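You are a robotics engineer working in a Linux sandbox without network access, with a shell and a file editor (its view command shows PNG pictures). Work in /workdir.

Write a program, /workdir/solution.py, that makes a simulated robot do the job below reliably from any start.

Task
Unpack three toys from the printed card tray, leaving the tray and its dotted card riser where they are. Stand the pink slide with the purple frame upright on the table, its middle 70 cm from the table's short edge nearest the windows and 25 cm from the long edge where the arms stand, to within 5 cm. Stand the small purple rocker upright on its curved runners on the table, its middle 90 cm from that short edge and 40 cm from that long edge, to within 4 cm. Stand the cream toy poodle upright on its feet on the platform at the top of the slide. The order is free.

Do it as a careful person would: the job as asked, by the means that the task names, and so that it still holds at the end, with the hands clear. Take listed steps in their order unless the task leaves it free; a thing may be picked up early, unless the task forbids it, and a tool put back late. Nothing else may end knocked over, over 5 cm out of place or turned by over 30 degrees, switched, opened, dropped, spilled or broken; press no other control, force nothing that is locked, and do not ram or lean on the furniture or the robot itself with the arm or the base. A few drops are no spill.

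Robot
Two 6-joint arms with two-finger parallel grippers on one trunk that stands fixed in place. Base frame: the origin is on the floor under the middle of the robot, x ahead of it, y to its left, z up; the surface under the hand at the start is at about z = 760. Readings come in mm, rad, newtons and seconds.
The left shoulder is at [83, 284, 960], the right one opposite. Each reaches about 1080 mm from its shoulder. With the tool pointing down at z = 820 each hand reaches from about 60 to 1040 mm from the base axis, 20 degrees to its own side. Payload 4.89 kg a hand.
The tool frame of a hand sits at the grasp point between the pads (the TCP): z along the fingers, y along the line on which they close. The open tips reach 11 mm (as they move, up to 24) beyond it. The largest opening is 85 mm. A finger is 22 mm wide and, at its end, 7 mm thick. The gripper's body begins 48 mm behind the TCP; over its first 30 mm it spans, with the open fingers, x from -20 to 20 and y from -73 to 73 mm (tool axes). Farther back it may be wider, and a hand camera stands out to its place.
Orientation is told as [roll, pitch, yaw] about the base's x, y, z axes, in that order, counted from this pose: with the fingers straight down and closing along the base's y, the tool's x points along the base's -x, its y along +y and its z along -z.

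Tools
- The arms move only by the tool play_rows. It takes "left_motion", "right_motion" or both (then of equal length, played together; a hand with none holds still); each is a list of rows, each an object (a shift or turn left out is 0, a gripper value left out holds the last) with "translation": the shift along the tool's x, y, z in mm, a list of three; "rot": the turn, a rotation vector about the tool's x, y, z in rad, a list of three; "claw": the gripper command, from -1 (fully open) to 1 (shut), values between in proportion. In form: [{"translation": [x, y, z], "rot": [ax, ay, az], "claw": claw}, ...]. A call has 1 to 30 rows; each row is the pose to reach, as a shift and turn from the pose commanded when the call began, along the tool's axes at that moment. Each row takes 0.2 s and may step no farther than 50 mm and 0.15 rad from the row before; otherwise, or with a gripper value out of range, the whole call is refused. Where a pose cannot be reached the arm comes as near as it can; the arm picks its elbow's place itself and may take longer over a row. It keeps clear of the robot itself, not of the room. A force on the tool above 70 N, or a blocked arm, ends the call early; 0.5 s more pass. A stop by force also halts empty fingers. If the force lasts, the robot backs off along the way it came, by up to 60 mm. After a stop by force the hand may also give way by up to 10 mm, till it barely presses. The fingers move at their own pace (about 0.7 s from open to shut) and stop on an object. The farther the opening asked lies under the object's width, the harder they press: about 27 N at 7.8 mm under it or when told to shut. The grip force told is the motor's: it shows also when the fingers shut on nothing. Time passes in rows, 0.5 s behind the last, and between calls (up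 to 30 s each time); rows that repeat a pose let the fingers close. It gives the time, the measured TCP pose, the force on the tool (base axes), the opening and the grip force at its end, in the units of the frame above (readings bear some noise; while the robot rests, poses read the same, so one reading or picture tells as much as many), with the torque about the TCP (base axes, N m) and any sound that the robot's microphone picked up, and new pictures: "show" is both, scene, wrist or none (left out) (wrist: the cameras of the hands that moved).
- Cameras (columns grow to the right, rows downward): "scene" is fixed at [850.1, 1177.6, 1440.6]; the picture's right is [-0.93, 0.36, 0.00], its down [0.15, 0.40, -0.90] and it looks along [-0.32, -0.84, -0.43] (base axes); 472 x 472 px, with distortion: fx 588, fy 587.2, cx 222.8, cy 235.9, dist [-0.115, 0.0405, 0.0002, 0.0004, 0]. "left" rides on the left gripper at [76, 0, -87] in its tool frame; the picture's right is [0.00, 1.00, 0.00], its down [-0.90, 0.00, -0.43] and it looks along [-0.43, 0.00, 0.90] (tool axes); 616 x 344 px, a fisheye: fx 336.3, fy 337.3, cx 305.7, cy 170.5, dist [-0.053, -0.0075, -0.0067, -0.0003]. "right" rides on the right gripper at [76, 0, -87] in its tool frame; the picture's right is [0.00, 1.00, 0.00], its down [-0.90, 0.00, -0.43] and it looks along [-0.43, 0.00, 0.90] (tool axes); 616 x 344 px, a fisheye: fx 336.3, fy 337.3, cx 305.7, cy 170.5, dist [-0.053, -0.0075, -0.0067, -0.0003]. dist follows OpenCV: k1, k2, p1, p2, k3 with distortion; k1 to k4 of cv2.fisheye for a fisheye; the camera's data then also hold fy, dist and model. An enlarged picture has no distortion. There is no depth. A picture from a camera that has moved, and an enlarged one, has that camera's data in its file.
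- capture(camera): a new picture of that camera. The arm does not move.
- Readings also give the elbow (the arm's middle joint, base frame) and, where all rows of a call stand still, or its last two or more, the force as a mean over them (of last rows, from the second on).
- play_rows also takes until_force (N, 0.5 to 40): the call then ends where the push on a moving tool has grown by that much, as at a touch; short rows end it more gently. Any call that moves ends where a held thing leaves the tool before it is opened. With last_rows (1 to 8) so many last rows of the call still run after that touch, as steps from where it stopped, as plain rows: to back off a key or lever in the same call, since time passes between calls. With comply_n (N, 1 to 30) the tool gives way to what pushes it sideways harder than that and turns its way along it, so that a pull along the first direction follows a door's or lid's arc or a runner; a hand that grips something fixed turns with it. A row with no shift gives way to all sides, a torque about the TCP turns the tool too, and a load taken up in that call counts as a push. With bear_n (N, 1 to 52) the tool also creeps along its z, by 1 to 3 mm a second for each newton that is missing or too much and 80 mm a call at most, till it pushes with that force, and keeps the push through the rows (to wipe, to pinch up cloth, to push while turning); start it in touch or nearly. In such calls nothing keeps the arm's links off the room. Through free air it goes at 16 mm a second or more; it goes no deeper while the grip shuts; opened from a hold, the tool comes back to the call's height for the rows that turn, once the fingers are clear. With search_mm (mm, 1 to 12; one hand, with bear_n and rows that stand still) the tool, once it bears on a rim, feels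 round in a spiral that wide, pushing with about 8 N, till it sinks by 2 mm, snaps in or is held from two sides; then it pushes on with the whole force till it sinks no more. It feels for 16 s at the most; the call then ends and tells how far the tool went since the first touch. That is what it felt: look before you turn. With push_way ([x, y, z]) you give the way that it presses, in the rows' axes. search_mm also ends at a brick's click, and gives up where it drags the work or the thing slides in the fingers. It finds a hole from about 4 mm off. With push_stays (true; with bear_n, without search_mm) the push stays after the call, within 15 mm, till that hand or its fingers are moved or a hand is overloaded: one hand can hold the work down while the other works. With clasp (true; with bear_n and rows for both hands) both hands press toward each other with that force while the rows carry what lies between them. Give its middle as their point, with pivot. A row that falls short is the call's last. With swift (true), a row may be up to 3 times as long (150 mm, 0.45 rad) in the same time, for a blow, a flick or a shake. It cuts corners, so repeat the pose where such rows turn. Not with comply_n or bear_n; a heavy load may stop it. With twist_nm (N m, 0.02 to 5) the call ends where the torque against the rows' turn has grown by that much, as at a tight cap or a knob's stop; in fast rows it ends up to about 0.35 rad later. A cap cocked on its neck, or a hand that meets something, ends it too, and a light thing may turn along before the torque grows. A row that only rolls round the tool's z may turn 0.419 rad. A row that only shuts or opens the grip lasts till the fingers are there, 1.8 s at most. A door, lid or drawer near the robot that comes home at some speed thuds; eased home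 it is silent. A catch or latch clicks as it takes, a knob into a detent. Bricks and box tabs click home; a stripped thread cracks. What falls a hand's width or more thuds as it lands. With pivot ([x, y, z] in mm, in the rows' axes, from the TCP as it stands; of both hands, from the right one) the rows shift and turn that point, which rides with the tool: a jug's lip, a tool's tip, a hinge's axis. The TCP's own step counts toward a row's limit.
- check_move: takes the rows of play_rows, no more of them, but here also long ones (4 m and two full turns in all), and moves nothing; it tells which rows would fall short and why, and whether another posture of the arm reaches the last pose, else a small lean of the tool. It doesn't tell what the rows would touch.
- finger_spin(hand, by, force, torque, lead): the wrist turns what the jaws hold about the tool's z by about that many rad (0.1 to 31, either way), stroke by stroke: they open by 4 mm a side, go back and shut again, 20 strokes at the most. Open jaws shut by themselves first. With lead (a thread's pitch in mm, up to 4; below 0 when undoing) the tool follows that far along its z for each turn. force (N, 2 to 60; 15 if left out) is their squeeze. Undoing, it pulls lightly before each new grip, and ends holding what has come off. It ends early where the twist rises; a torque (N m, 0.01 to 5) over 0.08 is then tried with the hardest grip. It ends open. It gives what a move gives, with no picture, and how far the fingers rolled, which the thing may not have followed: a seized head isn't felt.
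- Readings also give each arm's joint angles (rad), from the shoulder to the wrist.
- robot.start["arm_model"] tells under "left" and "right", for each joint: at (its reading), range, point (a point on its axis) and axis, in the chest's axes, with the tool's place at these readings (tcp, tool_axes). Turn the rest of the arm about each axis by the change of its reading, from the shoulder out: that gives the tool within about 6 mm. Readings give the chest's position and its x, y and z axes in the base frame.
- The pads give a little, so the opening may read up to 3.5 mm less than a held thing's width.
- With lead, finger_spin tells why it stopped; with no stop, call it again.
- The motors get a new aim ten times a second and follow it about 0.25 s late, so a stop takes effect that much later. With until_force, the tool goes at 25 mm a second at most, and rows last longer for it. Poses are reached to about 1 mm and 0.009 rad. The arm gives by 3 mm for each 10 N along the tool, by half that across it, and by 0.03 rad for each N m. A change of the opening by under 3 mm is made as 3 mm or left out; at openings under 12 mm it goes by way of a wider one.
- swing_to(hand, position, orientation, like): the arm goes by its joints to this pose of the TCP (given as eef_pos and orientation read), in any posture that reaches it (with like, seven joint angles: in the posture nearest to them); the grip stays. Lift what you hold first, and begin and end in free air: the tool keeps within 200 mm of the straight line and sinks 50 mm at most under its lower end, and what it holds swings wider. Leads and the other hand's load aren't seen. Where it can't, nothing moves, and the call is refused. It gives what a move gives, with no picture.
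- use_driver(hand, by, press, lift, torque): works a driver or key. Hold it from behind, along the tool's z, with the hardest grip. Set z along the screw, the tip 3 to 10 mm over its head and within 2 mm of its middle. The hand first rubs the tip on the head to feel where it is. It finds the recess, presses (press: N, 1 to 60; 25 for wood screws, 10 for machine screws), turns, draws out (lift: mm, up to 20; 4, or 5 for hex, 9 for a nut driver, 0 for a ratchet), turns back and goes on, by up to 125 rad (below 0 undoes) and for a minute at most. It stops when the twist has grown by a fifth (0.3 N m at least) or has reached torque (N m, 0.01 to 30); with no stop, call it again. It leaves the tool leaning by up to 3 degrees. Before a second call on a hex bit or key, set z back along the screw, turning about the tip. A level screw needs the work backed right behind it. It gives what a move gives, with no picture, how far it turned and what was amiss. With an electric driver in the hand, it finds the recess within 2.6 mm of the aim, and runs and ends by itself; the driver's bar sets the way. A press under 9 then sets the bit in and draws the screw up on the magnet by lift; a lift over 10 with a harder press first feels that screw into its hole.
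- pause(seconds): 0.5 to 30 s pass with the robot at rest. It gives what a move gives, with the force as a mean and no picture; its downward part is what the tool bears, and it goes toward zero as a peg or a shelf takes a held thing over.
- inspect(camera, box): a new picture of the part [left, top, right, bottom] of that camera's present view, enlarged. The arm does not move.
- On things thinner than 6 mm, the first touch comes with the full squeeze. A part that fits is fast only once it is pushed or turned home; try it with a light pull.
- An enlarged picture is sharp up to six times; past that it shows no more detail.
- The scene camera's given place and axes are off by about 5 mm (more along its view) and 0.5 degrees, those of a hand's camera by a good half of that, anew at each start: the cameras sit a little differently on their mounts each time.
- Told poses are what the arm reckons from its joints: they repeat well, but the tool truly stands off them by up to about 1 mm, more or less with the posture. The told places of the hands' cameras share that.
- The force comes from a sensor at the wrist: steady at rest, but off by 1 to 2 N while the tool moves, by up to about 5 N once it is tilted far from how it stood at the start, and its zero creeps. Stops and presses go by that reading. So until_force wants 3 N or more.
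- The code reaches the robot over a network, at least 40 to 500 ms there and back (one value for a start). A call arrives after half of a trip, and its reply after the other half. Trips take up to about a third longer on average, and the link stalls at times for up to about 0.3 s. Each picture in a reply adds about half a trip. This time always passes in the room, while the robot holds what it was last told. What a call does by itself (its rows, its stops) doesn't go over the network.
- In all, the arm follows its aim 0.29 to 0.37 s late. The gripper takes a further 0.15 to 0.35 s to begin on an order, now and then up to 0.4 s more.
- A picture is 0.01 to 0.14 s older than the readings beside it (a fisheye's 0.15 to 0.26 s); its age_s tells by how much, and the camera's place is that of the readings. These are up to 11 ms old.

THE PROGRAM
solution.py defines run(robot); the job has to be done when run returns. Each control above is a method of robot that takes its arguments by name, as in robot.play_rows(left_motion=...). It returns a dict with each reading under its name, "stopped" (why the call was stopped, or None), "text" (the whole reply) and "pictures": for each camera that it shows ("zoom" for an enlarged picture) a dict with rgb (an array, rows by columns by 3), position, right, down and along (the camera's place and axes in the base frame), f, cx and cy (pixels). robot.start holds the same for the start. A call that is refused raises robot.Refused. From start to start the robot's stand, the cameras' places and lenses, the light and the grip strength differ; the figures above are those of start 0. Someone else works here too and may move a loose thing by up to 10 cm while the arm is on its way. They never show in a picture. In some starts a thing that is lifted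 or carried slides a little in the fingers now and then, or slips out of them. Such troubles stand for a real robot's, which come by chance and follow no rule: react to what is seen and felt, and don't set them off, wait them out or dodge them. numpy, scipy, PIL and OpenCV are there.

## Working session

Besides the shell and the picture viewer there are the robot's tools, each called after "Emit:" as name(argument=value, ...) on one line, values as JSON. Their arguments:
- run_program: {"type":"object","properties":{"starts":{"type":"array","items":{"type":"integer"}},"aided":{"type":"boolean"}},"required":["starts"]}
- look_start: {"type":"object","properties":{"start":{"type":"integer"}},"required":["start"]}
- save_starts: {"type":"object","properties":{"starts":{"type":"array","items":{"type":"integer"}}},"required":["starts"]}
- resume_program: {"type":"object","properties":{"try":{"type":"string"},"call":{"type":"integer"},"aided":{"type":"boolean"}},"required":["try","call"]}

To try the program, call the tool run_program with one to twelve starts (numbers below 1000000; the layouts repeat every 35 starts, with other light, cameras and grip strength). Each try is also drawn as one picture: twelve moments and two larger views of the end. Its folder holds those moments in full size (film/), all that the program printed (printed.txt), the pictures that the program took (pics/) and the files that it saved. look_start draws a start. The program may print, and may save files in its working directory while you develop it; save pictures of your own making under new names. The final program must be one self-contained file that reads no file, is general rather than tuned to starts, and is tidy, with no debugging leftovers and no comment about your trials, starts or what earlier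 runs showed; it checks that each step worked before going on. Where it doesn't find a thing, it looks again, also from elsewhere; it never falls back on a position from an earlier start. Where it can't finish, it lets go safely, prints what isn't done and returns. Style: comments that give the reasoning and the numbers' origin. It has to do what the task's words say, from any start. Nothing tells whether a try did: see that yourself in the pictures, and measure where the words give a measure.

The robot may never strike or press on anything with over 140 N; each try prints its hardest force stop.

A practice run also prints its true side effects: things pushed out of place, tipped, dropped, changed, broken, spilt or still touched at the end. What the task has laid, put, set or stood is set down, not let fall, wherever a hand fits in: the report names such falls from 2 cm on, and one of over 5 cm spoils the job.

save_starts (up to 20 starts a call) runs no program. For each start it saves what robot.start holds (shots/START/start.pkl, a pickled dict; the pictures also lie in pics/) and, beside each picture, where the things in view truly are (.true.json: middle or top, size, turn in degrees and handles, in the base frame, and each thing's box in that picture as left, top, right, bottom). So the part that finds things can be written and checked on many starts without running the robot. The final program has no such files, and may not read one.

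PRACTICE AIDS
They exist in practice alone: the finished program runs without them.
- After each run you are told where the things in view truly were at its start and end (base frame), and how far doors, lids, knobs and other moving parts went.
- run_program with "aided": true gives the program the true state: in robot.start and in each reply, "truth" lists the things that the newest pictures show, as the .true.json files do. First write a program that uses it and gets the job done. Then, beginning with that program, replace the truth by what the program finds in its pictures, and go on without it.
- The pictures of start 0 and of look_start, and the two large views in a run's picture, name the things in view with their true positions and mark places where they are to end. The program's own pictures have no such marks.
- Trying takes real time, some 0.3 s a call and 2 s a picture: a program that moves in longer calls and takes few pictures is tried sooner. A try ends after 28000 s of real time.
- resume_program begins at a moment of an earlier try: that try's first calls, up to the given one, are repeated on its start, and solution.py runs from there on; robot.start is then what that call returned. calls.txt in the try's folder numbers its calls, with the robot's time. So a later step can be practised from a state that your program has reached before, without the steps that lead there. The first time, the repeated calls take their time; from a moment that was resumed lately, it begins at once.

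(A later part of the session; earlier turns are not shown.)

```bash
cd /workdir && awk 'length>120 {print FILENAME": "FNR": "$0}' src/p*.py; cat src/p2.py src/p25.py src/p3.py
```

```text
src/p6.py: 6: SANDCASTLE = slab(22, 18, 6) + [176, -58, 0, 0]                    # printed on the tray, in the poodle's size and colour


# ---------------------------------------------------------------- shapes
# Every thing is a union of balls (x, y, z, radius), which serves both to compare it with a
# picture and to keep the gripper off it.  The sizes were measured in rectified close-ups.
# A toy's origin is under its middle when it stands upright, with z up.

def rod(points, radius, step):
    """Balls along a polyline."""
    points = np.array(points, float)
    way = np.r_[0, np.cumsum(np.linalg.norm(np.diff(points, axis=0), axis=1))]
    at = np.linspace(0, way[-1], int(way[-1] / step) + 2)
    return np.array([[*(np.interp(s, way, c) for c in points.T), radius] for s in at])


def sheet(edge_a, edge_b, radius, step):
    """Balls over the surface between two polylines of equally many points."""
    a, b = np.array(edge_a, float), np.array(edge_b, float)
    n = int(np.linalg.norm(a - b, axis=1).max() / step) + 2
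    return np.vstack([rod(a + (b - a) * t, radius, step) for t in np.linspace(0, 1, n)])


def both_sides(*parts):
    balls = np.vstack(parts)
    return np.vstack([balls, balls * [1, -1, 1, 1]])


def slide_shape():
    """x runs from the chute's foot to the ladder; two pierced plates carry the platform."""
    outline = [(33, 3.5), (33, 20), (30.2, 40), (26.5, 60), (25.3, 75), (27.5, 100), (28, 115),
               (27, 124), (22, 131), (11, 134.5)]
    plate = sheet([(64.5 - w, 28, z) for w, z in outline], [(64.5 + w, 28, z) for w, z in outline], 3.5, 5.5)
    rims = []
    for z, radius in ((104, 18.5), (33.5, 21)):
        plate = plate[np.hypot(plate[:, 0] - 64.5, plate[:, 2] - z) > radius]
        rims.append(rod([(64.5 + radius * np.cos(a), 28, z + radius * np.sin(a))
                         for a in np.linspace(0, 2 * np.pi, 17)], 3.5, 5.5))
    rungs = [rod([(x, 2, z), (x, 22, z)], 3, 5) for x0, z in ((92, 22), (88, 44), (85, 65)) for x in (x0, x0 - 6)]
    rail = [(33, 94.5), (21, 92.5), (11, 87.5), (0, 80), (-20, 61), (-41, 44), (-61, 28), (-82, 17), (-98, 13)]
    bed = [(33, 87), (21, 85.5), (11, 79), (0, 71), (-20, 53.5), (-41, 37), (-61, 22), (-82, 9.5), (-98, 3)]
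    chute_side = sheet([(x, 20.5, z) for x, z in rail], [(x, 20.5, z) for x, z in bed], 2.5, 5.5)
    chute = sheet([(x, 3, z + 1) for x, z in bed], [(x, 15, z + 1) for x, z in bed], 3.5, 7)
    platform = sheet([(37, 3, 83), (82, 3, 83)], [(37, 21, 83), (82, 21, 83)], 4, 7)
    return {'purple': both_sides(plate, *rims, *rungs), 'pink': both_sides(chute_side, chute, platform)}


def rocker_shape():
    """x runs from the handlebar to the backrest; the runners are arcs of 53 mm radius."""
    runner = [(53 * np.sin(a), 15.3, 55.2 - 53 * np.cos(a)) for a in np.linspace(-0.74, 0.74, 9)]
    bars = [runner, [(-20, 15.3, 23.5), (19, 15.3, 23.5)], [(-16, 0, 26), (-18.5, 0, 41), (-18.5, 14, 41)]]
    struts = [[(x0, 15.3, 23), (x1, 15.3, z)] for x0, x1, z in ((-13, -19.5, 7), (0, 0, 3), (13, 19.5, 7))]
    slats = [[(x, 1.5, 25), (x, 14, 25)] for x in (-16, -7, 2, 11)]
    backrest = sheet([(18, 1.5, 26), (18, 1.5, 42)], [(18, 13, 26), (18, 13, 42)], 1.9, 3.5)
    return {'purple': both_sides(*(rod(b, 2.2, 3) for b in bars), *(rod(s, 1.7, 3) for s in struts),
                                 *(rod(s, 2, 3) for s in slats), backrest, [(0, 15.3, 14, 2.5)])}


def poodle_shape():
    """x runs from the tail to the nose."""
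    trunk = [(3.8, 0, 19.4, 7.3), (-4.2, 0, 19.7, 10.2), (-11, 0, 20.8, 8.1), (9.7, 0, 29.1, 8.7),
             (7.1, 0, 32.6, 6), (19.5, 0, 27, 3.7), (-19.3, 0, 27.3, 3.9)]
    legs = [rod([(x, 4.2, 13), (x, 5.8, 6)], 2.8, 3) for x in (4.7, -12.2)]
    feet = [(x, 5.8, 3.7, 3.7) for x in (4.6, -12.4)]
    ears = rod([(4.5, 7.5, 22), (6.5, 8.3, 30)], 3, 4)
    return {'fleece': np.vstack([trunk, both_sides(*legs, feet, ears)])}


def tray_shape():
    """The green of the print: lawn round a sandpit, a tree's crown, and grass up both ends.
    x runs along the tray, y from the low front flap to the back wall, z = 0 is the table."""
    lawn = sheet([(-203, -131, 2), (223, -131, 2)], [(-203, 12, 2), (223, 12, 2)], 6, 10)
    lawn = lawn[np.hypot((lawn[:, 0] - 155) / 70, (lawn[:, 1] + 50) / 32) > 1]
    crown = sheet([(-8, 74, 2), (106, 74, 2)], [(20, 130, 2), (80, 130, 2)], 6, 10)
    wall = sheet([(-210, -125, 6), (-210, 12, 6)], [(-227, -102, 70), (-218, 40, 80)], 6, 10)
    flap = sheet([(233, -110, 6), (233, 12, 6)], [(281, -125, 56), (281, 12, 56)], 6, 10)
    return {'green': np.vstack([lawn, crown, wall, flap])}


def tray_walls():
    """The back wall, the side wall that leans out, and the hinged flaps in front and at the end."""
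    return np.vstack([sheet([(-212, 137, 3), (232, 137, 3)], [(-212, 137, 95), (232, 137, 95)], 2, 4),
                      sheet([(-210, -137, 3), (-210, 137, 3)], [(-231, -107, 76), (-212, 137, 95)], 2, 4),
                      sheet([(-212, -138, 3), (255, -138, 3)], [(-220, -144, 19), (255, -144, 19)], 2, 4),
                      sheet([(230, -135, 3), (230, 145, 3)], [(290, -135, 70), (290, 145, 95)], 2, 4)])


def slab(half_x, half_y, top):
    """Balls that make a flat top in a relief."""
    return sheet([(4 - half_x, 4 - half_y, top - 4), (half_x - 4, 4 - half_y, top - 4)],
                 [(4 - half_x, half_y - 4, top - 4), (half_x - 4, half_y - 4, top - 4)], 4, 5)


def gripper_boxes(width):
    """The gripper as boxes (middle, half sizes) in the tool frame, at an opening."""
    tip, w = fingertip(width), width / 2
    pair = [((-11, w, tip - 6), (11, w + 7, tip)),                 # the thin end of a finger
            ((-11, w, tip - 38), (11, w + 13, tip - 6)),           # the rest of the pad
            ((-14, w, tip - 52), (14, w + 33, tip - 36)),          # knuckle
            ((-20, min(w, 30), -60), (20, max(w + 31, 60), tip - 46))]    # links
    boxes = pair + [((a[0], -b[1], a[2]), (b[0], -a[1], b[2])) for a, b in pair]
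    boxes += [((-20, -66, -100), (20, 66, -48)),                   # palm
              ((-38, -40, -190), (38, 40, -78)),                   # body and flange
              ((38, -22, -118), (97, 22, -78)),                    # camera on its bracket
              ((-57, -21, -122), (-33, 21, -80))]                  # plug box opposite
    low, high = np.array(boxes, float).transpose(1, 0, 2)
    return (low + high) / 2, (high - low) / 2


def fingertip(width):
    """The fingers swing on links: their tips stand 11 mm beyond the TCP when open, 24 when shut."""
    return np.interp(width, [0, 30, 50, 65, 85], [24, 24, 22, 19, 11])


CORNERS = np.array(list(itertools.product((-1, 1), repeat=3)))


@functools.lru_cache
def gripper_points(width):
    """Points over the gripper's surface, close enough that no wall of the relief fits between."""
    points = []
    for middle, half in zip(*gripper_boxes(width)):
        grid = np.stack(np.meshgrid(*(np.linspace(-1, 1, int(h / 3.5) + 2) for h in half)), axis=-1).reshape(-1, 3)
        points.append(middle + half * grid[np.abs(grid).max(axis=1) == 1])
    return np.vstack(points)


class Thing:
    """A shape in its colours, the most telling colour first.  thinnest: its finest detail;
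    parted: the widest gap by which something may part its colour in a picture."""

    def __init__(self, name, parts, thinnest, parted=4):
        self.name, self.parts, self.thinnest, self.parted = name, parts, thinnest, parted
        self.colour = next(iter(parts))
        self.balls = np.vstack(list(parts.values()))
        centres, radii = self.balls[:, :3], self.balls[:, 3:]
        self.middle = ((centres - radii).min(axis=0) + (centres + radii).max(axis=0)) / 2
        self.radius = (np.linalg.norm(centres - self.middle, axis=1) + radii[:, 0]).max()
        self.blob = parts[self.colour][:, :3].mean(axis=0)         # where a picture's blob has its middle
        self.spread = self.radius + np.linalg.norm(self.blob - self.middle)

    def at(self, pose):
        return moved(pose, self.balls)


def moved(pose, balls):
    return np.c_[placed(pose, balls[:, :3]), balls[:, 3]]


# Where a toy can be pinched: the point between the pads, the line on which they close, the width
# there, the opening to come with, how far past the point the tips may go (best first), the
# directions the fingers best point in, and a cost for how little the hold is to be trusted.
Site = namedtuple('Site', 'point closing width opening depths best cost', defaults=[(), (), 0])
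Grasp = namedtuple('Grasp', 'cost tool site')                      # tool: its pose in the toy's frame
SIDES = (-1, 1)


def kind(site):
    """Holds that close along about the same line over about the same width fail alike."""
    return *np.abs(np.round(2 * site.closing)), round(site.width / 8)


class Toy(Thing):
    """Each stable way to lie is told as the toy's direction that then points down.  stages: those
    from which one move leads to the goal, then those from which it takes two.  One grip can tip a
    toy by about 100 degrees at most, for the camera on one side of the hand and the plug box on
    the other must stay off the table.  So a toy on one of its backs is first leant by 42 degrees,
    past the angle at which it tips, and let roll onto its side (leans, if they are not those).
    sway: the degrees by which it may swing between the pads till its centre of mass hangs under them."""

    def __init__(self, name, parts, thinnest, sites, stages, backs, leans=(), sway=0):
        super().__init__(name, parts, thinnest)
        self.rests = unit([*itertools.chain(*stages), *backs])
        self.stages = [unit(stage) for stage in stages]
        self.leans = list(unit(leans or [unit(down) + np.tan(np.radians(42)) * s * Y for down in backs for s in SIDES]))
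        self.sites, self.sway = sites, sway

    def grasps(self, pose):
        """The holds at the toy's sites and, for a small toy, those that suit the way it lies."""
        return self.at_sites + (self.pinches(tuple(np.round(-pose[1][2], 3))) if self.radius < 50 else [])

    def at_sites(self):
        found = []
        for site, degrees in itertools.product(self.sites, range(0, 360, 10)):
            z = turn(site.closing * np.radians(degrees)) @ unit(cross(site.closing, site.best[0]))
            off_best = min(angle(z, best) for best in site.best)
            for k, depth in enumerate(site.depths if off_best < 65 else ()):
                found += self.entering(site, site.point + z * depth, z, site.cost + 0.4 * k + off_best / 40)
        return found

    @functools.lru_cache
    def pinches(self, down):
        """Level pinches from all round, with the pads' corners just over what the toy lies on.  One
        holds if the toy meets each pad's face, not its edge, and at points that are opposite to
        within 22 degrees, well inside the friction of rubber."""
        found, down, centres, radii = [], unit(down), self.balls[:, :3], self.balls[:, 3]
        floor = (centres @ down + radii).max()
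        tilts = (0, -16, 16, -31, 31, -45, 45)
        for yaw, tilt, aside, lift in itertools.product(range(0, 180, 10), tilts, (0, -7, 7), (1.6, 5)):
            y = align(-UP, down) @ yawed(yaw) @ X
            z = turn(y * np.radians(tilt)) @ down
            x = cross(y, z)
            tip = self.middle + aside * x
            tip = tip + z * (floor - lift - 11 * abs(x @ down) - tip @ down) / (z @ down)
            p = (centres - tip) @ np.stack([x, y, z], axis=1)
            past_edge = np.hypot(np.maximum(np.abs(p[:, 0]) - 11, 0), np.maximum(p[:, 2], 0)) / radii
            bulge = radii * np.sqrt(np.maximum(1 - past_edge ** 2, 0)) - 99 * (past_edge >= 1)
            reach = np.outer(SIDES, p[:, 1]) + bulge
            low, high = reach.max(axis=1)
            share = np.exp((reach - [[low], [high]]) / 0.7)        # the pads give, so near misses bear too
            share /= share.sum(axis=1, keepdims=True)
            contacts, width = share @ p, low + high
            skew = np.degrees(np.arctan2(np.hypot(*(contacts[1] - contacts[0])[::2]), width))
            inside = min(11 - np.abs(contacts[:, 0]).max(), -contacts[:, 2].max(), 37 + contacts[:, 2].min())
            if skew < 22 and (share @ past_edge).max() < 0.35 and inside > -1 and 12 < width < 70:
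                tip = tip + y * (high - low) / 2
                point = tip + contacts[:, 0].mean() * x + contacts[:, 2].mean() * z
                cost = (1 + skew / 15 + abs(tilt) / 60 + 3 * max(1 - inside / 6, 0) ** 2
                        + np.linalg.norm(point - self.middle) / 20)
                found += self.entering(Site(point, y, width, width + 13), tip, z, cost)
        return found

    def entering(self, site, tip, z, cost):
        """The hold with the hand either way round, if the open fingers come in without touching the toy."""
        tools = [(tip - z * fingertip(site.width), np.stack([cross(y, z), y, z], axis=1))
                 for y in (site.closing, -site.closing)]
        return [Grasp(cost, tool, site) for tool in tools
                if all(self.gap(shifted(tool, -z * back), site.opening) > 1 for back in (0, 15, 30))]

    def gap(self, tool, width):
        """The least distance between the toy and the gripper, whose pose is given in the toy's frame."""
        middles, halves = gripper_boxes(width)
        outside = np.abs(placed(inverse(tool), self.balls[:, :3])[:, None] - middles) - halves
        return (np.linalg.norm(np.maximum(outside, 0), axis=2) - self.balls[:, 3:]).min()

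    def swept(self, grasp):
        """Balls, in the tool's frame, of all the room that the toy may take up in this grasp."""
        held = inverse(grasp.tool)
        balls, pivot = self.at(held), placed(held, grasp.site.point)
        swings = (turn(Y * np.radians(a)) for a in np.unique(np.linspace(-self.sway, self.sway, 7)))
        return np.vstack([moved((pivot - R @ pivot, R), balls) for R in swings])

    def resting(self, down, yaw, place):
        """The pose on the table with the middle over place."""
        R = yawed(yaw) @ align(down, -UP)
        origin = place - R @ self.middle
        origin[2] = TABLE_Z - (self.balls[:, :3] @ R[2] - self.balls[:, 3]).min()
        return origin, R


SLIDE = Toy('slide', slide_shape(), 3,
            stages=[[-UP, Y, -Y]], backs=[(1, 0, 0.05), (-0.65, 0, 0.76)],
            # Across the waist of one plate, under the chute: close to the centre of mass, and with
            # the fingers 30 degrees off the plate's normal it serves both lying and standing.
            sites=[Site(np.array([64, 27.5 * s, 58]), X, 65, 82, (21,), [(0, -0.87 * s, -0.5)], 0) for s in SIDES]
            + [Site(np.array(point), Y, 63, 82, (12, 2), [-UP, UP, X, -X], cost)
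               for point, cost in (((50, 0, 112), 1.5), ((50, 0, 70), 2), ((50, 0, 20), 2.5))],
            sway=55)
ROCKER = Toy('rocker', rocker_shape(), 1.5,
             stages=[[-UP, Y, -Y]], backs=[UP, (0.78, 0, 0.62), (-0.78, 0, 0.62)],
             # Seat against runners; handlebar against backrest; side against side.
             sites=[Site(np.array([0, 0, 13.3]), UP, 25.3, 40, (12, 7), [Y, -Y], 0),
                    Site(np.array([0, 0, 34.5]), X, 42.4, 60, (9, 4), [(0, 0.77 * s, -0.64) for s in SIDES], 0.3),
                    Site(np.array([0, 0, 19]), Y, 35, 52, (10, 3), [-UP, UP, X, -X], 0.5)])
POODLE = Toy('poodle', poodle_shape(), 3,
             # The low points of its hull: on a flank, on nose and forefeet, on tail and hind feet;
             # then on a cheek, and on its back.
             stages=[[-UP], [(-0.19, 0.98 * s, 0.1) for s in SIDES] + [(0.86, 0, -0.5), (-0.96, 0, -0.28)]],
             backs=[(x, y * s, z) for x, y, z in ((0.42, 0.89, -0.18), (-0.25, 0.46, 0.85)) for s in SIDES]
             + [(-0.3, 0, 0.95)],
             leans=[(-0.15, 0.84 * s, 0.52) for s in SIDES],
             # Nose against tail is the one hold that fits between the slide's plates.
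             sites=[Site(np.array([0, 0, 27]), X, 46, 62, (20, 16, 11), [-UP], 0)])
PLATFORM = np.array([60.5, 0, 87])                                 # the middle of its top, in the slide's frame
TRAY = Thing('tray', tray_shape(), 4, parted=110)                  # the slide lies across the lawn
RISER = Thing('riser', {'dotted': slab(67.5, 42.5, 32) + [0, 0, 4, 0]}, 4, parted=40)     # balls centred on its top
RISER_SEAT = np.array([-132.5, 84.2, 0])                           # its place when pushed into the tray's corner


# ---------------------------------------------------------------- seeing

def chroma(rgb, white):
    """log(red/green) and log(blue/green) relative to the white table: free of shading and cast.
    Where the brightest channel is clipped, the cast is gone, and so is about half of the colour."""
    clipped = np.clip((rgb.max(axis=-1, keepdims=True) - 244) / 9, 0, 1)
    c = (np.log(rgb + 4) - (1 - clipped) * np.log(white)) * (1 + clipped)
    return c[..., 0] - c[..., 1], c[..., 2] - c[..., 1]


def colour_masks(rgb, white):
    """The bounds lie between the clusters that these materials form in the chroma plane."""
    u, v = chroma(rgb, white)
    lit = rgb.max(axis=-1) > 30
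    # Blur and glow spread a colour past its edge; the edge is where it has fallen to half.
    strong = u + v > 0.5 * cv2.dilate(np.minimum(u + v, 0.9), disc(3))
    fawn = (v > -0.55) & (u > -0.1 + 0.35 * np.maximum(-0.25 - v, 0))          # not the lawn's sheen
    masks = {'purple': (u > 0.1) & (v > 0.14) & (v > 0.6 * u + 0.02) & strong,
             'pink': (u > 0.1) & (u < 0.58) & (v > 0.03) & (v <= 0.6 * u + 0.02) & strong,
             'red': (u >= 0.58) & (v > 0.15) & (v <= 0.6 * u),
             'green': (v < -0.55) & (u < 0.05),
             'cream': fawn & (u < 0.55) & (v < -0.13 + 0.6 * np.maximum(u - 0.1, 0)),   # also in pink glow
             'pale': fawn & (u < 0.24) & (v < 0.06) | (u > 0.1) & (v < 0.6 * u) & (u + v < 0.42)}
    return {name: mask & lit for name, mask in masks.items()}


def disc(radius):
    return cv2.getStructuringElement(cv2.MORPH_ELLIPSE, (2 * int(radius + 0.5) + 1,) * 2)


def morph(mask, operation, radius):
    return cv2.morphologyEx(mask.astype(np.uint8), operation, disc(radius)) > 0


def fleece(rgb, masks, scale):
    """The poodle's tufts are as white as the table, but they are small bright spots (under 9 mm
    across) next to its cream body.  scale: pixels per mm."""
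    shade = cv2.GaussianBlur(np.log(rgb.sum(axis=2) + 30), (0, 0), 0.3 * scale)
    spots = cv2.morphologyEx(shade, cv2.MORPH_TOPHAT, disc(4.5 * scale)) > 0.05
    body = morph(masks['cream'], cv2.MORPH_OPEN, 1.2 * scale)
    pale = masks['pale'] | masks['cream']
    whole = morph(body | (spots & pale & morph(body, cv2.MORPH_DILATE, 9 * scale)), cv2.MORPH_CLOSE, 2.2 * scale)
    whole = morph(whole & pale, cv2.MORPH_OPEN, 1.5 * scale)
    labels = cv2.connectedComponents(whole.astype(np.uint8))[1]
    return whole & np.isin(labels, labels[body])


class Patch:
    """The part of a view round a point, redrawn through a stereographic lens aimed at that point.

    Such a lens shows every ball as a circle, however near it is and whichever lens took the view.
    """
    SIZE = 256

    def __init__(self, view, middle, radius, white):
        self.view, self.eye = view, view.eye
        self.distance = np.linalg.norm(middle - self.eye)
        self.axes = align(view.axes[:, 2], unit(middle - self.eye)) @ view.axes
        self.focal = self.SIZE / 2 / np.tan(np.arcsin(min(radius / self.distance, 0.93)) / 2)
        self.scale = self.focal / 2 / self.distance               # pixels per mm at the middle
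        fine = np.stack(np.meshgrid(*[np.arange(2 * self.SIZE) / 2 - 0.25] * 2), axis=2)
        rgb, inside = view.colours(self.eye + self.rays(fine))
        self.rgb = cv2.GaussianBlur(cv2.resize(rgb, None, fx=0.5, fy=0.5, interpolation=cv2.INTER_AREA), (0, 0), 0.6)
        self.hidden = ~inside[::2, ::2] | self.fingers()
        self.masks = {c: m & inside[::2, ::2] for c, m in colour_masks(self.rgb, white).items()}
        self.burnt = self.rgb.min(axis=2) > 235
        for colour in ('cream', 'pale'):                           # a lit finger can look like either
            self.masks[colour] &= ~self.hidden
        self.masks['dotted'] = morph(self.masks['red'], cv2.MORPH_CLOSE, 4 * self.scale)
        self.masks['fleece'] = fleece(self.rgb, self.masks, self.scale)

    def rays(self, pixels):
        t = (pixels - self.SIZE / 2) / self.focal
        t2 = np.sum(t * t, axis=-1, keepdims=True)
        return np.concatenate([2 * t, 1 - t2], axis=-1) / (1 + t2) @ self.axes.T

    def project(self, points):
        """Pixels, and pixels per mm there."""
        p = (points - self.eye) @ self.axes
        scale = self.focal / np.maximum(np.linalg.norm(p, axis=-1) + p[..., 2], 1)
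        return p[..., :2] * scale[..., None] + self.SIZE / 2, scale

    def draw(self, balls, grow=0.0):
        image = np.zeros((self.SIZE, self.SIZE), np.uint8)
        pixels, scale = self.project(balls[:, :3])
        near = np.abs(pixels - self.SIZE / 2).max(axis=1) < self.SIZE
        for (x, y), r in zip(pixels[near], ((balls[:, 3] + grow) * scale)[near]):
            cv2.circle(image, (int(4 * x), int(4 * y)), int(4 * r), 1, -1, shift=2)
        return image > 0

    def fingers(self):
        image = np.zeros((self.SIZE, self.SIZE), np.uint8)
        for middle, half in list(zip(*gripper_boxes(self.view.width)))[:8]:
            pixels = self.project(placed(self.view.tool, middle + CORNERS * (half + 0.5)))[0]
            cv2.fillConvexPoly(image, cv2.convexHull(np.clip(pixels, -3000, 3000).astype(np.int32)), 1)
        return image > 0


class Silhouette:
    """What one patch tells of one thing: where its colours are, and where it cannot be."""

    def __init__(self, patch, thing, others=NO_BALLS, alike=NO_BALLS, expected=None):
        """others: balls of known things that may cover it; alike: of those that have its colour;
        expected: its own balls, where its pose is roughly known."""
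        self.patch, self.thing = patch, thing
        in_front = np.linalg.norm(others[:, :3] - patch.eye, axis=1) < patch.distance - 5
        covered = patch.draw(np.vstack([others[in_front], alike]), 2)
        # Burnt-out highlights have no colour, so they tell as little as what is covered.
        unknown = patch.hidden | covered | patch.burnt
        if not isinstance(thing, Toy):                             # toys lie on the tray and the riser
            unknown |= morph(patch.masks['purple'] | patch.masks['pink'] & ~patch.masks['dotted']
                             | patch.masks['fleece'] & (thing is RISER), cv2.MORPH_DILATE, 2)
        masks = {c: morph(patch.masks[c], cv2.MORPH_OPEN, thing.thinnest / 2 * patch.scale) & ~covered
                 for c in thing.parts}
        self.seen = np.any(list(masks.values()), axis=0)
        # Only blobs at the expected place, or else the large one near the middle, are this thing.
        _, labels, stats, middles = cv2.connectedComponentsWithStats(
            morph(self.seen, cv2.MORPH_DILATE, thing.parted / 2 * patch.scale).astype(np.uint8))
        weight = np.bincount(labels[masks[thing.colour]], minlength=len(stats)) * np.exp(
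            -np.sum((middles / Patch.SIZE - 0.5) ** 2, axis=1) / 0.06)
        own = np.isin(labels, weight.argmax() if expected is None else labels[patch.draw(expected) & self.seen])
        main = np.argwhere(own & masks[thing.colour])[:, ::-1]
        self.ray = patch.rays(main.mean(axis=0)) if len(main) > 30 else None
        self.outlines = {}
        for colour, mask in masks.items():
            rim = np.argwhere(own & mask & ~morph(mask, cv2.MORPH_ERODE, 1))[:, ::-1]
            self.outlines[colour] = rim[::len(rim) // 160 + 1].astype(float)
        allowed = (self.seen | unknown).astype(np.uint8)
        self.depth = (cv2.distanceTransform(1 - allowed, cv2.DIST_L2, 5).clip(0.5, 500)
                      - cv2.distanceTransform(allowed, cv2.DIST_L2, 5).clip(0.5, 500))
        self.field = np.dstack([self.depth, *np.gradient(cv2.GaussianBlur(self.depth, (0, 0), 1))[::-1]])

    def share_seen(self, pose):
        """How much of the thing, in this pose, shows its colours; up to 60 % may be burnt out."""
        drawn = self.patch.draw(self.thing.at(pose))
        return (drawn & self.seen).sum() / max((drawn & (self.seen | ~self.patch.burnt)).sum(), 0.4 * drawn.sum(), 1)

    def misfits(self, pose, every=1):
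        """Two lists of (mm, model point, direction in which moving that point makes it worse):
        balls that stick out of the allowed area, and outline points that no ball reaches."""
        patch, out, short = self.patch, [], []
        for colour, balls in self.thing.parts.items():
            balls = balls[::every]
            points = placed(pose, balls[:, :3])
            pixels, scale = patch.project(points)
            f = cv2.remap(self.field, pixels[None].astype(np.float32), None, cv2.INTER_LINEAR,
                          borderMode=cv2.BORDER_REPLICATE)[0]
            out.append((f[:, 0] / scale + balls[:, 3], points, unit(f[:, 1:])))
            rim = self.outlines[colour][::every]
            if len(rim):
                gaps = cdist(rim, pixels) - balls[:, 3] * scale
                k = gaps.argmin(axis=1)
                short.append(((gaps[np.arange(len(k)), k] + 0.5) / scale[k], points[k], unit(pixels[k] - rim)))
        for terms in filter(None, (out, short)):
            mm, points, n = map(np.concatenate, zip(*terms))
            p = (points - patch.eye) @ patch.axes
            r = np.linalg.norm(p, axis=1)
            way = np.c_[n, 0 * r] - (np.sum(n * p[:, :2], axis=1) / (r + p[:, 2]))[:, None] * (p / r[:, None] + UP)
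            yield np.maximum(mm, 0), points, way @ patch.axes.T


FINE = [4, 4, 3, 3, 3, 2, 2, 2, 2, 2, 2, 2]                        # misfit scales for a last polish
LEVEL = np.eye(6)[:, [0, 1, 5]]                                    # the freedom of a thing that stays on its support


def refine(silhouettes, pose, scales, freedom=np.eye(6), pivot=None, every=1):
    """Robust Gauss-Newton on the misfits, one step per scale (mm) from which a misfit counts as
    something else's.  The columns of freedom are the allowed (shift, turn about the pivot).
    Returns the pose and its cost: 0 is perfect, 1 means that one of the two lists fails wholly."""
    thing = silhouettes[0].thing
    for scale in (*scales, None):
        centre = placed(pose, thing.middle) if pivot is None else pivot
        H, g, cost = np.diag([1, 1, 1] + [thing.radius ** 2 / 4] * 3) * 2e-3, np.zeros(6), 0
        for s in silhouettes:
            for mm, points, way in s.misfits(pose, every):
                ratio = (mm / (scale or 3)) ** 2
                cost += np.mean(ratio / (1 + ratio)) / len(silhouettes)
                J = np.c_[way, np.cross(points - centre, way)]
                weight = (mm > 0) / (1 + ratio) ** 2 / len(mm)
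                H += J.T @ (J * weight[:, None])
                g += J.T @ (mm * weight)
        if scale is None:
            return pose, cost
        step = -1.5 * freedom @ np.linalg.solve(freedom.T @ H @ freedom, freedom.T @ g)
        R = turn(step[3:])
        pose = centre + step[:3] + R @ (pose[0] - centre), R @ pose[1]


def crossing(eyes, rays):
    """The point nearest to some rays."""
    across = np.eye(3) - rays[:, :, None] * rays[:, None, :]
    return np.linalg.solve(across.sum(axis=0), np.einsum('nij,nj->i', across, eyes))


def search(silhouettes, centre):
    """The three best poses whatever way up the thing lies, with its blob near centre."""
    thing = silhouettes[0].thing
    turns = np.concatenate([[yawed(a) @ align(down, -UP) for down in thing.rests for a in range(0, 360, 12)],
                            Rotation.random(500, random_state=0).as_matrix()])
    rough = np.zeros(len(turns))
    for s, (colour, balls) in itertools.product(silhouettes, thing.parts.items()):
        balls, rim = balls[::len(balls) // 50 + 1], s.outlines[colour][::4]
        pixels, scale = s.patch.project(centre + (balls[:, :3] - thing.blob) @ turns.transpose(0, 2, 1))
        x, y = np.clip(pixels, 0, Patch.SIZE - 1).astype(int).transpose(2, 0, 1)
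        rough += np.clip(s.depth[y, x] / scale + balls[:, 3], 0, thing.radius / 4).mean(axis=1)
        if len(rim):
            gaps = np.linalg.norm(pixels[:, None] - rim[None, :, None], axis=3) / scale[:, None] - balls[:, 3]
            rough += np.clip(gaps.min(axis=2), 0, thing.radius / 4).mean(axis=1)
    starts = []
    for R in turns[np.argsort(rough)]:
        if all(np.trace(R.T @ other) < 2.7 for other in starts):          # over 30 degrees apart
            starts.append(R)
            if len(starts) == 24:
                break
    scales, every = np.geomspace(thing.radius / 4, 3, 10), len(thing.balls) // 300 + 1
    fits = [refine(silhouettes, (centre - R @ thing.blob, R), scales, every=every) for R in starts]
    fits = [refine(silhouettes, pose, FINE) for pose, _ in sorted(fits, key=lambda f: f[1])[:5]]
    return [pose for pose, _ in sorted(fits, key=lambda f: f[1])[:3]]
```

```bash
cd /workdir && cat src/p4.py src/p5.py
```

```text
def correct_mount(views, mount):
    """The camera sits some 3 mm and 0.3 degrees off its told place on the hand.  Move it so that
    rays to the same detail of the tray's print meet, and meet on the tray's floor."""
    sift, found = cv2.SIFT_create(1500, contrastThreshold=0.01), []
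    for view in views:
        c = view.picture
        keys, marks = sift.detectAndCompute(cv2.cvtColor(c['rgb'], cv2.COLOR_RGB2GRAY), None)
        if len(keys) > 20:
            pixels = np.array([k.pt for k in keys]) - 0.25                     # SIFT's own offset
            found.append((view, unit(np.c_[(pixels - [c['cx'], c['cy']]) / c['f'], np.ones(len(keys))]), marks))
    pairs = []
    for (va, ra, ma), (vb, rb, mb) in itertools.combinations(found, 2):
        good = [a for a, b in cv2.BFMatcher().knnMatch(ma, mb, k=2) if a.distance < 0.75 * b.distance]
        pairs.append((va, ra[[m.queryIdx for m in good]], vb, rb[[m.trainIdx for m in good]]))

    def corrected(x):                                              # turns count as mm at 330 mm
        return mount[0] + x[:3], mount[1] @ turn(x[3:] / 330)

    def meetings(x):
        gaps, heights = [[]], [[]]
        for va, ra, vb, rb in pairs:
            (ea, Ra), (eb, Rb) = compose(va.tool, corrected(x)), compose(vb.tool, corrected(x))
            a, b = ra @ Ra.T, rb @ Rb.T
            n = np.cross(a, b)
            gaps.append(unit(n) @ (eb - ea))
            heights.append(ea[2] + a[:, 2] * np.sum(np.cross(eb - ea, b) * n, axis=1) / np.sum(n * n, axis=1))
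        return np.concatenate(gaps), np.concatenate(heights) - TABLE_Z - 2     # the card is 2 mm thick

    def residuals(x, scale):
        gaps, heights = meetings(x)
        r = np.r_[gaps[sound] / scale, heights[sound] / scale / 5]
        return np.r_[0.4 * np.sign(r) * np.sqrt(np.log1p(r * r)), x[:3] / 2, x[3:] / 1.5]

    x = np.zeros(6)
    gaps, heights = meetings(x)
    sound = (np.abs(gaps) < 10) & (heights > -20) & (heights < 110)
    if sound.sum() < 40:
        return mount
    for scale in (3, 1, 0.4):
        x = least_squares(residuals, x, args=(scale,)).x
    return corrected(x)


def table_edge(views, start, across, span, length, skews):
    """The strongest straight step in brightness that all views put at the same place at the
    table's height; lines on the floor shift from view to view.  Returns a point on it and its
    normal, or None where no line stands out."""
    lines, offsets = [], np.arange(*span, 2.0)
    for skew in skews:
        normal = yawed(skew) @ across
        grid = (start + offsets[:, None, None] * normal
                + np.linspace(-length / 2, length / 2, 60)[:, None] * np.cross(UP, normal))
        steps = []
        for view in views:
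            rgb, inside = view.colours(grid)
            shade = np.log(rgb.sum(axis=2) + 20)
            step = np.abs(shade[3:] - shade[:-3]) * (inside[3:] & inside[:-3])
            steps.append(np.percentile(step, [30, 50, 70], axis=1).mean(axis=0))
        score, at = np.exp(np.log(np.array(steps) + 0.003).mean(axis=0)), offsets[:-3] + 3
        k = score.argmax()
        lines.append((score[k], score[np.abs(at - at[k]) > 25].max(), start + at[k] * normal, normal))
    best, runner_up, point, normal = max(lines, key=lambda line: line[0])
    return (point, normal) if best > 1.6 * runner_up else None


# ---------------------------------------------------------------- the arm

class Stuck(Exception):
    """The job cannot go on."""


# The right arm as read off robot.start["arm_model"]: its foot, upper arm, forearm, the sideways
# offset of the wrist, the link between the wrist's joints, and from the wrist to the TCP.
FOOT, UPPER, FORE, OFFSET, LINK, HAND = np.array([60., -420, 960]), 425, 392.2, 134, 100, 242
LOW = np.array([-2.96, -1.65, 0.25, -1.15, 0.35, -3.05]) + 0.06     # joint ranges, less the stretched
HIGH = np.array([2.96, 1.95, 2.86, 4.76, 2.79, 3.05]) - 0.06        # elbow and the folded wrist


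def joints_for(pose):
    """The joint angles with the elbow up, or None if the pose is out of reach."""
    p, R = pose
    z = R[:, 2]
    wrist = p - HAND * z - FOOT
    if np.hypot(*wrist[:2]) < OFFSET + 100:
        return None
    q0 = np.arctan2(wrist[1], wrist[0]) - np.arcsin(OFFSET / np.hypot(*wrist[:2]))
    out, side = np.array([np.cos(q0), np.sin(q0), 0]), np.array([-np.sin(q0), np.cos(q0), 0])
    link = unit(cross(z, side))
    a, b = (wrist - LINK * link) @ out, wrist[2] - LINK * link[2]
    bend = (a * a + b * b - UPPER ** 2 - FORE ** 2) / (2 * UPPER * FORE)
    if abs(bend) > 1:
        return None
    q2 = np.arccos(bend)
    q1 = np.arctan2(a, b) - np.arctan2(FORE * np.sin(q2), UPPER + FORE * bend)
    q3 = q1 + q2 + np.pi - (np.arctan2(link @ out, link[2]) + np.pi / 2) % (2 * np.pi)
    n = cross(side, link)
    q = np.array([q0, q1, q2, q3, np.pi / 2 - np.arctan2(cross(n, z) @ link, n @ z),
                  np.arctan2(cross(R[:, 0], link) @ z, -link @ R[:, 0])])
    return q if np.all((LOW < q) & (q < HIGH)) else None


def arm_at(q):
    """The tool's axes at these joint angles, and the middles of the arm's three lowest joints."""
    out, side = np.array([np.cos(q[0]), np.sin(q[0]), 0]), np.array([-np.sin(q[0]), np.cos(q[0]), 0])
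    upper, fore, link = (np.sin(a) * out + np.cos(a) * UP for a in (q[1], q[1] + q[2], q[1] + q[2] - q[3] + np.pi / 2))
    z = turn(link * (np.pi / 2 - q[4])) @ cross(side, link)
    x = turn(z * q[5]) @ -link
    forearm_end = FOOT + UPPER * upper + FORE * fore
    return np.stack([x, cross(z, x), z], axis=1), forearm_end + np.array(
        [0 * side, OFFSET * side, OFFSET * side + LINK * link])


def steps(poses, stride):
    """Rows from the first pose through the others, none longer than stride or 0.11 rad."""
    rows = []
    for (pa, Ra), (pb, Rb) in zip(poses, poses[1:]):
        w = rotvec(Ra.T @ Rb)
        n = int(max(np.linalg.norm(pb - pa) / stride, np.linalg.norm(w) / 0.11)) + 1
        rows += [(pa + (pb - pa) * k / n, Ra @ turn(w * k / n)) for k in range(1, n + 1)]
    return rows


def upright_tool(position, yaw):
    """Fingers down; with yaw 0 the camera is on the robot's side of the hand."""
    return np.array(position, float), yawed(yaw) @ np.diag([-1., 1, -1])


class Arm:
    def __init__(self, robot, hand):
        self.robot, self.hand, self.reading = robot, hand, robot.start
        picture = robot.start['pictures'][hand]
        self.lens = {key: value for key, value in picture.items() if key != 'rgb'}
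        self.mount = compose(inverse(self.pose), (
            np.array(picture['position']), np.stack([picture[k] for k in ('right', 'down', 'along')], axis=1)))

    @property
    def pose(self):
        return tool_pose(self.reading, self.hand)

    @property
    def width(self):
        return self.reading[self.hand + '_width']

    def rows(self, poses, **extra):
        rows, w, here = [], np.zeros(3), inverse(self.pose)
        for p, R in (compose(here, pose) for pose in poses):
            short = rotvec(R)                                      # past half a turn, keep turning the same way
            w = min(short, short - 2 * np.pi * unit(short), key=lambda other: np.linalg.norm(other - w))
            rows.append({'translation': p.tolist(), 'rot': w.tolist(), **extra})
        return rows

    def follow(self, poses, stride=42, opening=None, **guard):
        """Go through the poses; False if the arm was stopped or fell short."""
        path = steps([self.pose, *poses], stride)
        claw = {} if opening is None else {'claw': 1 - 2 * opening / 85}
        for k in range(0, len(path), 25):                          # 25 rows turn by less than half a turn
            part = path[k:k + 25]
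            # The repeated last row lets the arm settle, so that reading and picture agree.
            self.reading = self.robot.play_rows(**{self.hand + '_motion': self.rows(part + part[-1:], **claw)}, **guard)
            if self.reading['stopped'] or np.linalg.norm(self.pose[0] - part[-1][0]) > 5:
                return False
        return True

    def rise(self):
        """Straight up till the hand is well over the tallest toy.  A stretched arm swings up about its
        shoulder instead, which out there is nearly the same, and then draws in to bend its elbow."""
        poses = [self.pose]
        while poses[-1][0][2] < TABLE_Z + 220:
            p, R = poses[-1]
            straight, swing = (p + 30 * UP, R), turn(unit(cross(p - FOOT, UP)) * 0.035)
            poses.append((FOOT + swing @ (p - FOOT), swing @ R) if joints_for(straight) is None else straight)
        q = joints_for(poses[-1])
        if q is None or q[2] < 0.8:
            poses.append(shifted(poses[-1], 80 * unit((FOOT - poses[-1][0]) * [1, 1, 0])))
        self.follow(poses[1:])

    def grip(self, opening):
        self.reading = self.robot.play_rows(**{self.hand + '_motion': [{'claw': 1 - 2 * opening / 85}]})

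    def may_go(self, poses):
        """Ask the robot, which also knows its own body and the other arm."""
        rows = self.rows(poses[::len(poses) // 25 + 1] + poses[-1:])
        try:
            return 'fall short' not in self.robot.check_move(**{self.hand + '_motion': rows})['text']
        except self.robot.Refused:
            return False

    def view(self, target=None, radius=None):
        """The whole fisheye picture, or an enlarged one of a ball round target."""
        if target is None:
            picture = self.robot.capture(camera=self.hand)['pictures'][self.hand]
        else:
            whole = View(self.lens, self.pose, self.width, self.mount)
            half = np.clip(radius / np.linalg.norm(target - whole.eye) * self.lens['f'], 30, 170)
            middle = np.clip(whole.project(target[None])[0], half, np.array([615, 343]) - half)
            box = [int(c) for c in (*(middle - half), *(middle + half))]
            picture = self.robot.inspect(camera=self.hand, box=box)['pictures']['zoom']
        return View(picture, self.pose, self.width, self.mount)


# ---------------------------------------------------------------- keeping clear

class Relief:
    """The height of what stands on the table, in 2 mm cells, as it is and widened by margins."""
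    CORNER, CELLS = np.array([0, -1250]), (650, 1050)

    def __init__(self, balls):
        height = np.full(self.CELLS, TABLE_Z, np.float32)
        for x, y, z, r in balls[np.argsort(balls[:, 2] + balls[:, 3])]:
            row, column = (np.array([x, y]) - self.CORNER) * 2                 # in quarter cells
            cv2.circle(height, (int(column), int(row)), int(2 * r), float(z + r), -1, shift=2)
        self.maps = {0: height}

    def height(self, points, margin=0):
        if margin not in self.maps:
            self.maps[margin] = cv2.dilate(self.maps[0], disc(margin / 2))
        row, column = np.clip((points[:, :2] - self.CORNER) / 2 + 0.5, 0, np.array(self.CELLS) - 1).astype(int).T
        return self.maps[margin][row, column]

    def room(self, points, margin=0):
        """How far the points could all sink before one of them touches."""
        return (points[:, 2] - self.height(points, margin)).min()

    def room_for_balls(self, balls, margin=0):
        return self.room(balls[:, :3] - balls[:, 3:] * UP, margin)

    def room_for_wrist(self, pose):
        """The same for the arm's three lowest joints; -inf if the pose is out of reach."""
        q = joints_for(pose)
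        return -np.inf if q is None else self.room((arm_at(q)[1][:, None] + CORNERS * [45, 45, 70]).reshape(-1, 3), 14)


def route(relief, start, goal, width, headroom, load=None, via=()):
    """Poses from start to goal that follow the relief with some headroom, straight up at the start
    and straight down at the end; none if there is no way.  load: balls in the tool's frame.
    The hand turns as it would on a straight way of the joints, which none of them overruns."""
    qa, qb = joints_for(start), joints_for(goal)
    if qb is None:
        return []
    corners = np.array([start[0], *via, goal[0]])
    way = np.r_[0, np.cumsum(np.linalg.norm(np.diff(corners[:, :2], axis=0), axis=1) + 1e-6)]
    swing = 3 if qa is None else np.abs(qb - qa).max()
    shares = np.linspace(0, 1, int(max(way[-1] / 12, swing / 0.06)) + 2)
    # With a way round, the hand turns only on the last leg, out in the open.
    late = way[-2] / way[-1] if len(via) else 0
    if late:
        shares = np.r_[np.linspace(0, late, int(way[-2] / 12) + 2)[:-1], late + (1 - late) * shares]
    poses, least = [], []
    for share in shares:
        t = max(share - late, 0) / (1 - late)
        R = start[1] @ turn(rotvec(start[1].T @ goal[1]) * t) if qa is None else arm_at(qa + (qb - qa) * t)[0]
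        p = np.array([np.interp(share * way[-1], way, c) for c in corners.T])
        # Things stand close together where a way begins and ends, so the margin grows from there.
        ends = min(np.linalg.norm(p - q[:3]) + 100 * np.linalg.norm(rotvec(R.T @ S)) for q, S in (start, goal))
        margin = 2 if ends < 15 else 6 if ends < 35 else 14
        room = relief.room(placed((p, R), gripper_points(round(width))), margin) - 10
        if load is not None:
            room = min(room, relief.room_for_balls(moved((p, R), load), margin + 2))
        poses.append((p, R))
        least.append(p[2] + max(headroom - room, 0))
    # Each sample also lifts its neighbours, so that the corners that the arm cuts stay clear.
    k = np.arange(len(poses))
    heights = (np.array(least) - 10 * np.maximum(np.abs(k[:, None] - k) - 1, 0)).max(axis=1)
    poses = [(np.r_[p[:2], z], R) for (p, R), z in zip(poses, heights)]
    if any(relief.room_for_wrist(pose) < 0 for pose in poses[len(poses) // 2 * (qa is None):]):
        return []
    return thinned(poses) + [goal]


def thinned(poses):
    """Every pose would make a row of its own; drop those that lie on the way between their neighbours."""
    kept = [poses[0]]
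    for pose, following in zip(poses[1:], poses[2:]):
        a, b = pose[0] - kept[-1][0], following[0] - kept[-1][0]
        if (np.linalg.norm(b) > 40 or np.linalg.norm(cross(a, unit(b))) > 2
                or np.linalg.norm(rotvec(kept[-1][1].T @ following[1])) > 0.11):
            kept.append(pose)
    return kept + [poses[-1]]
```

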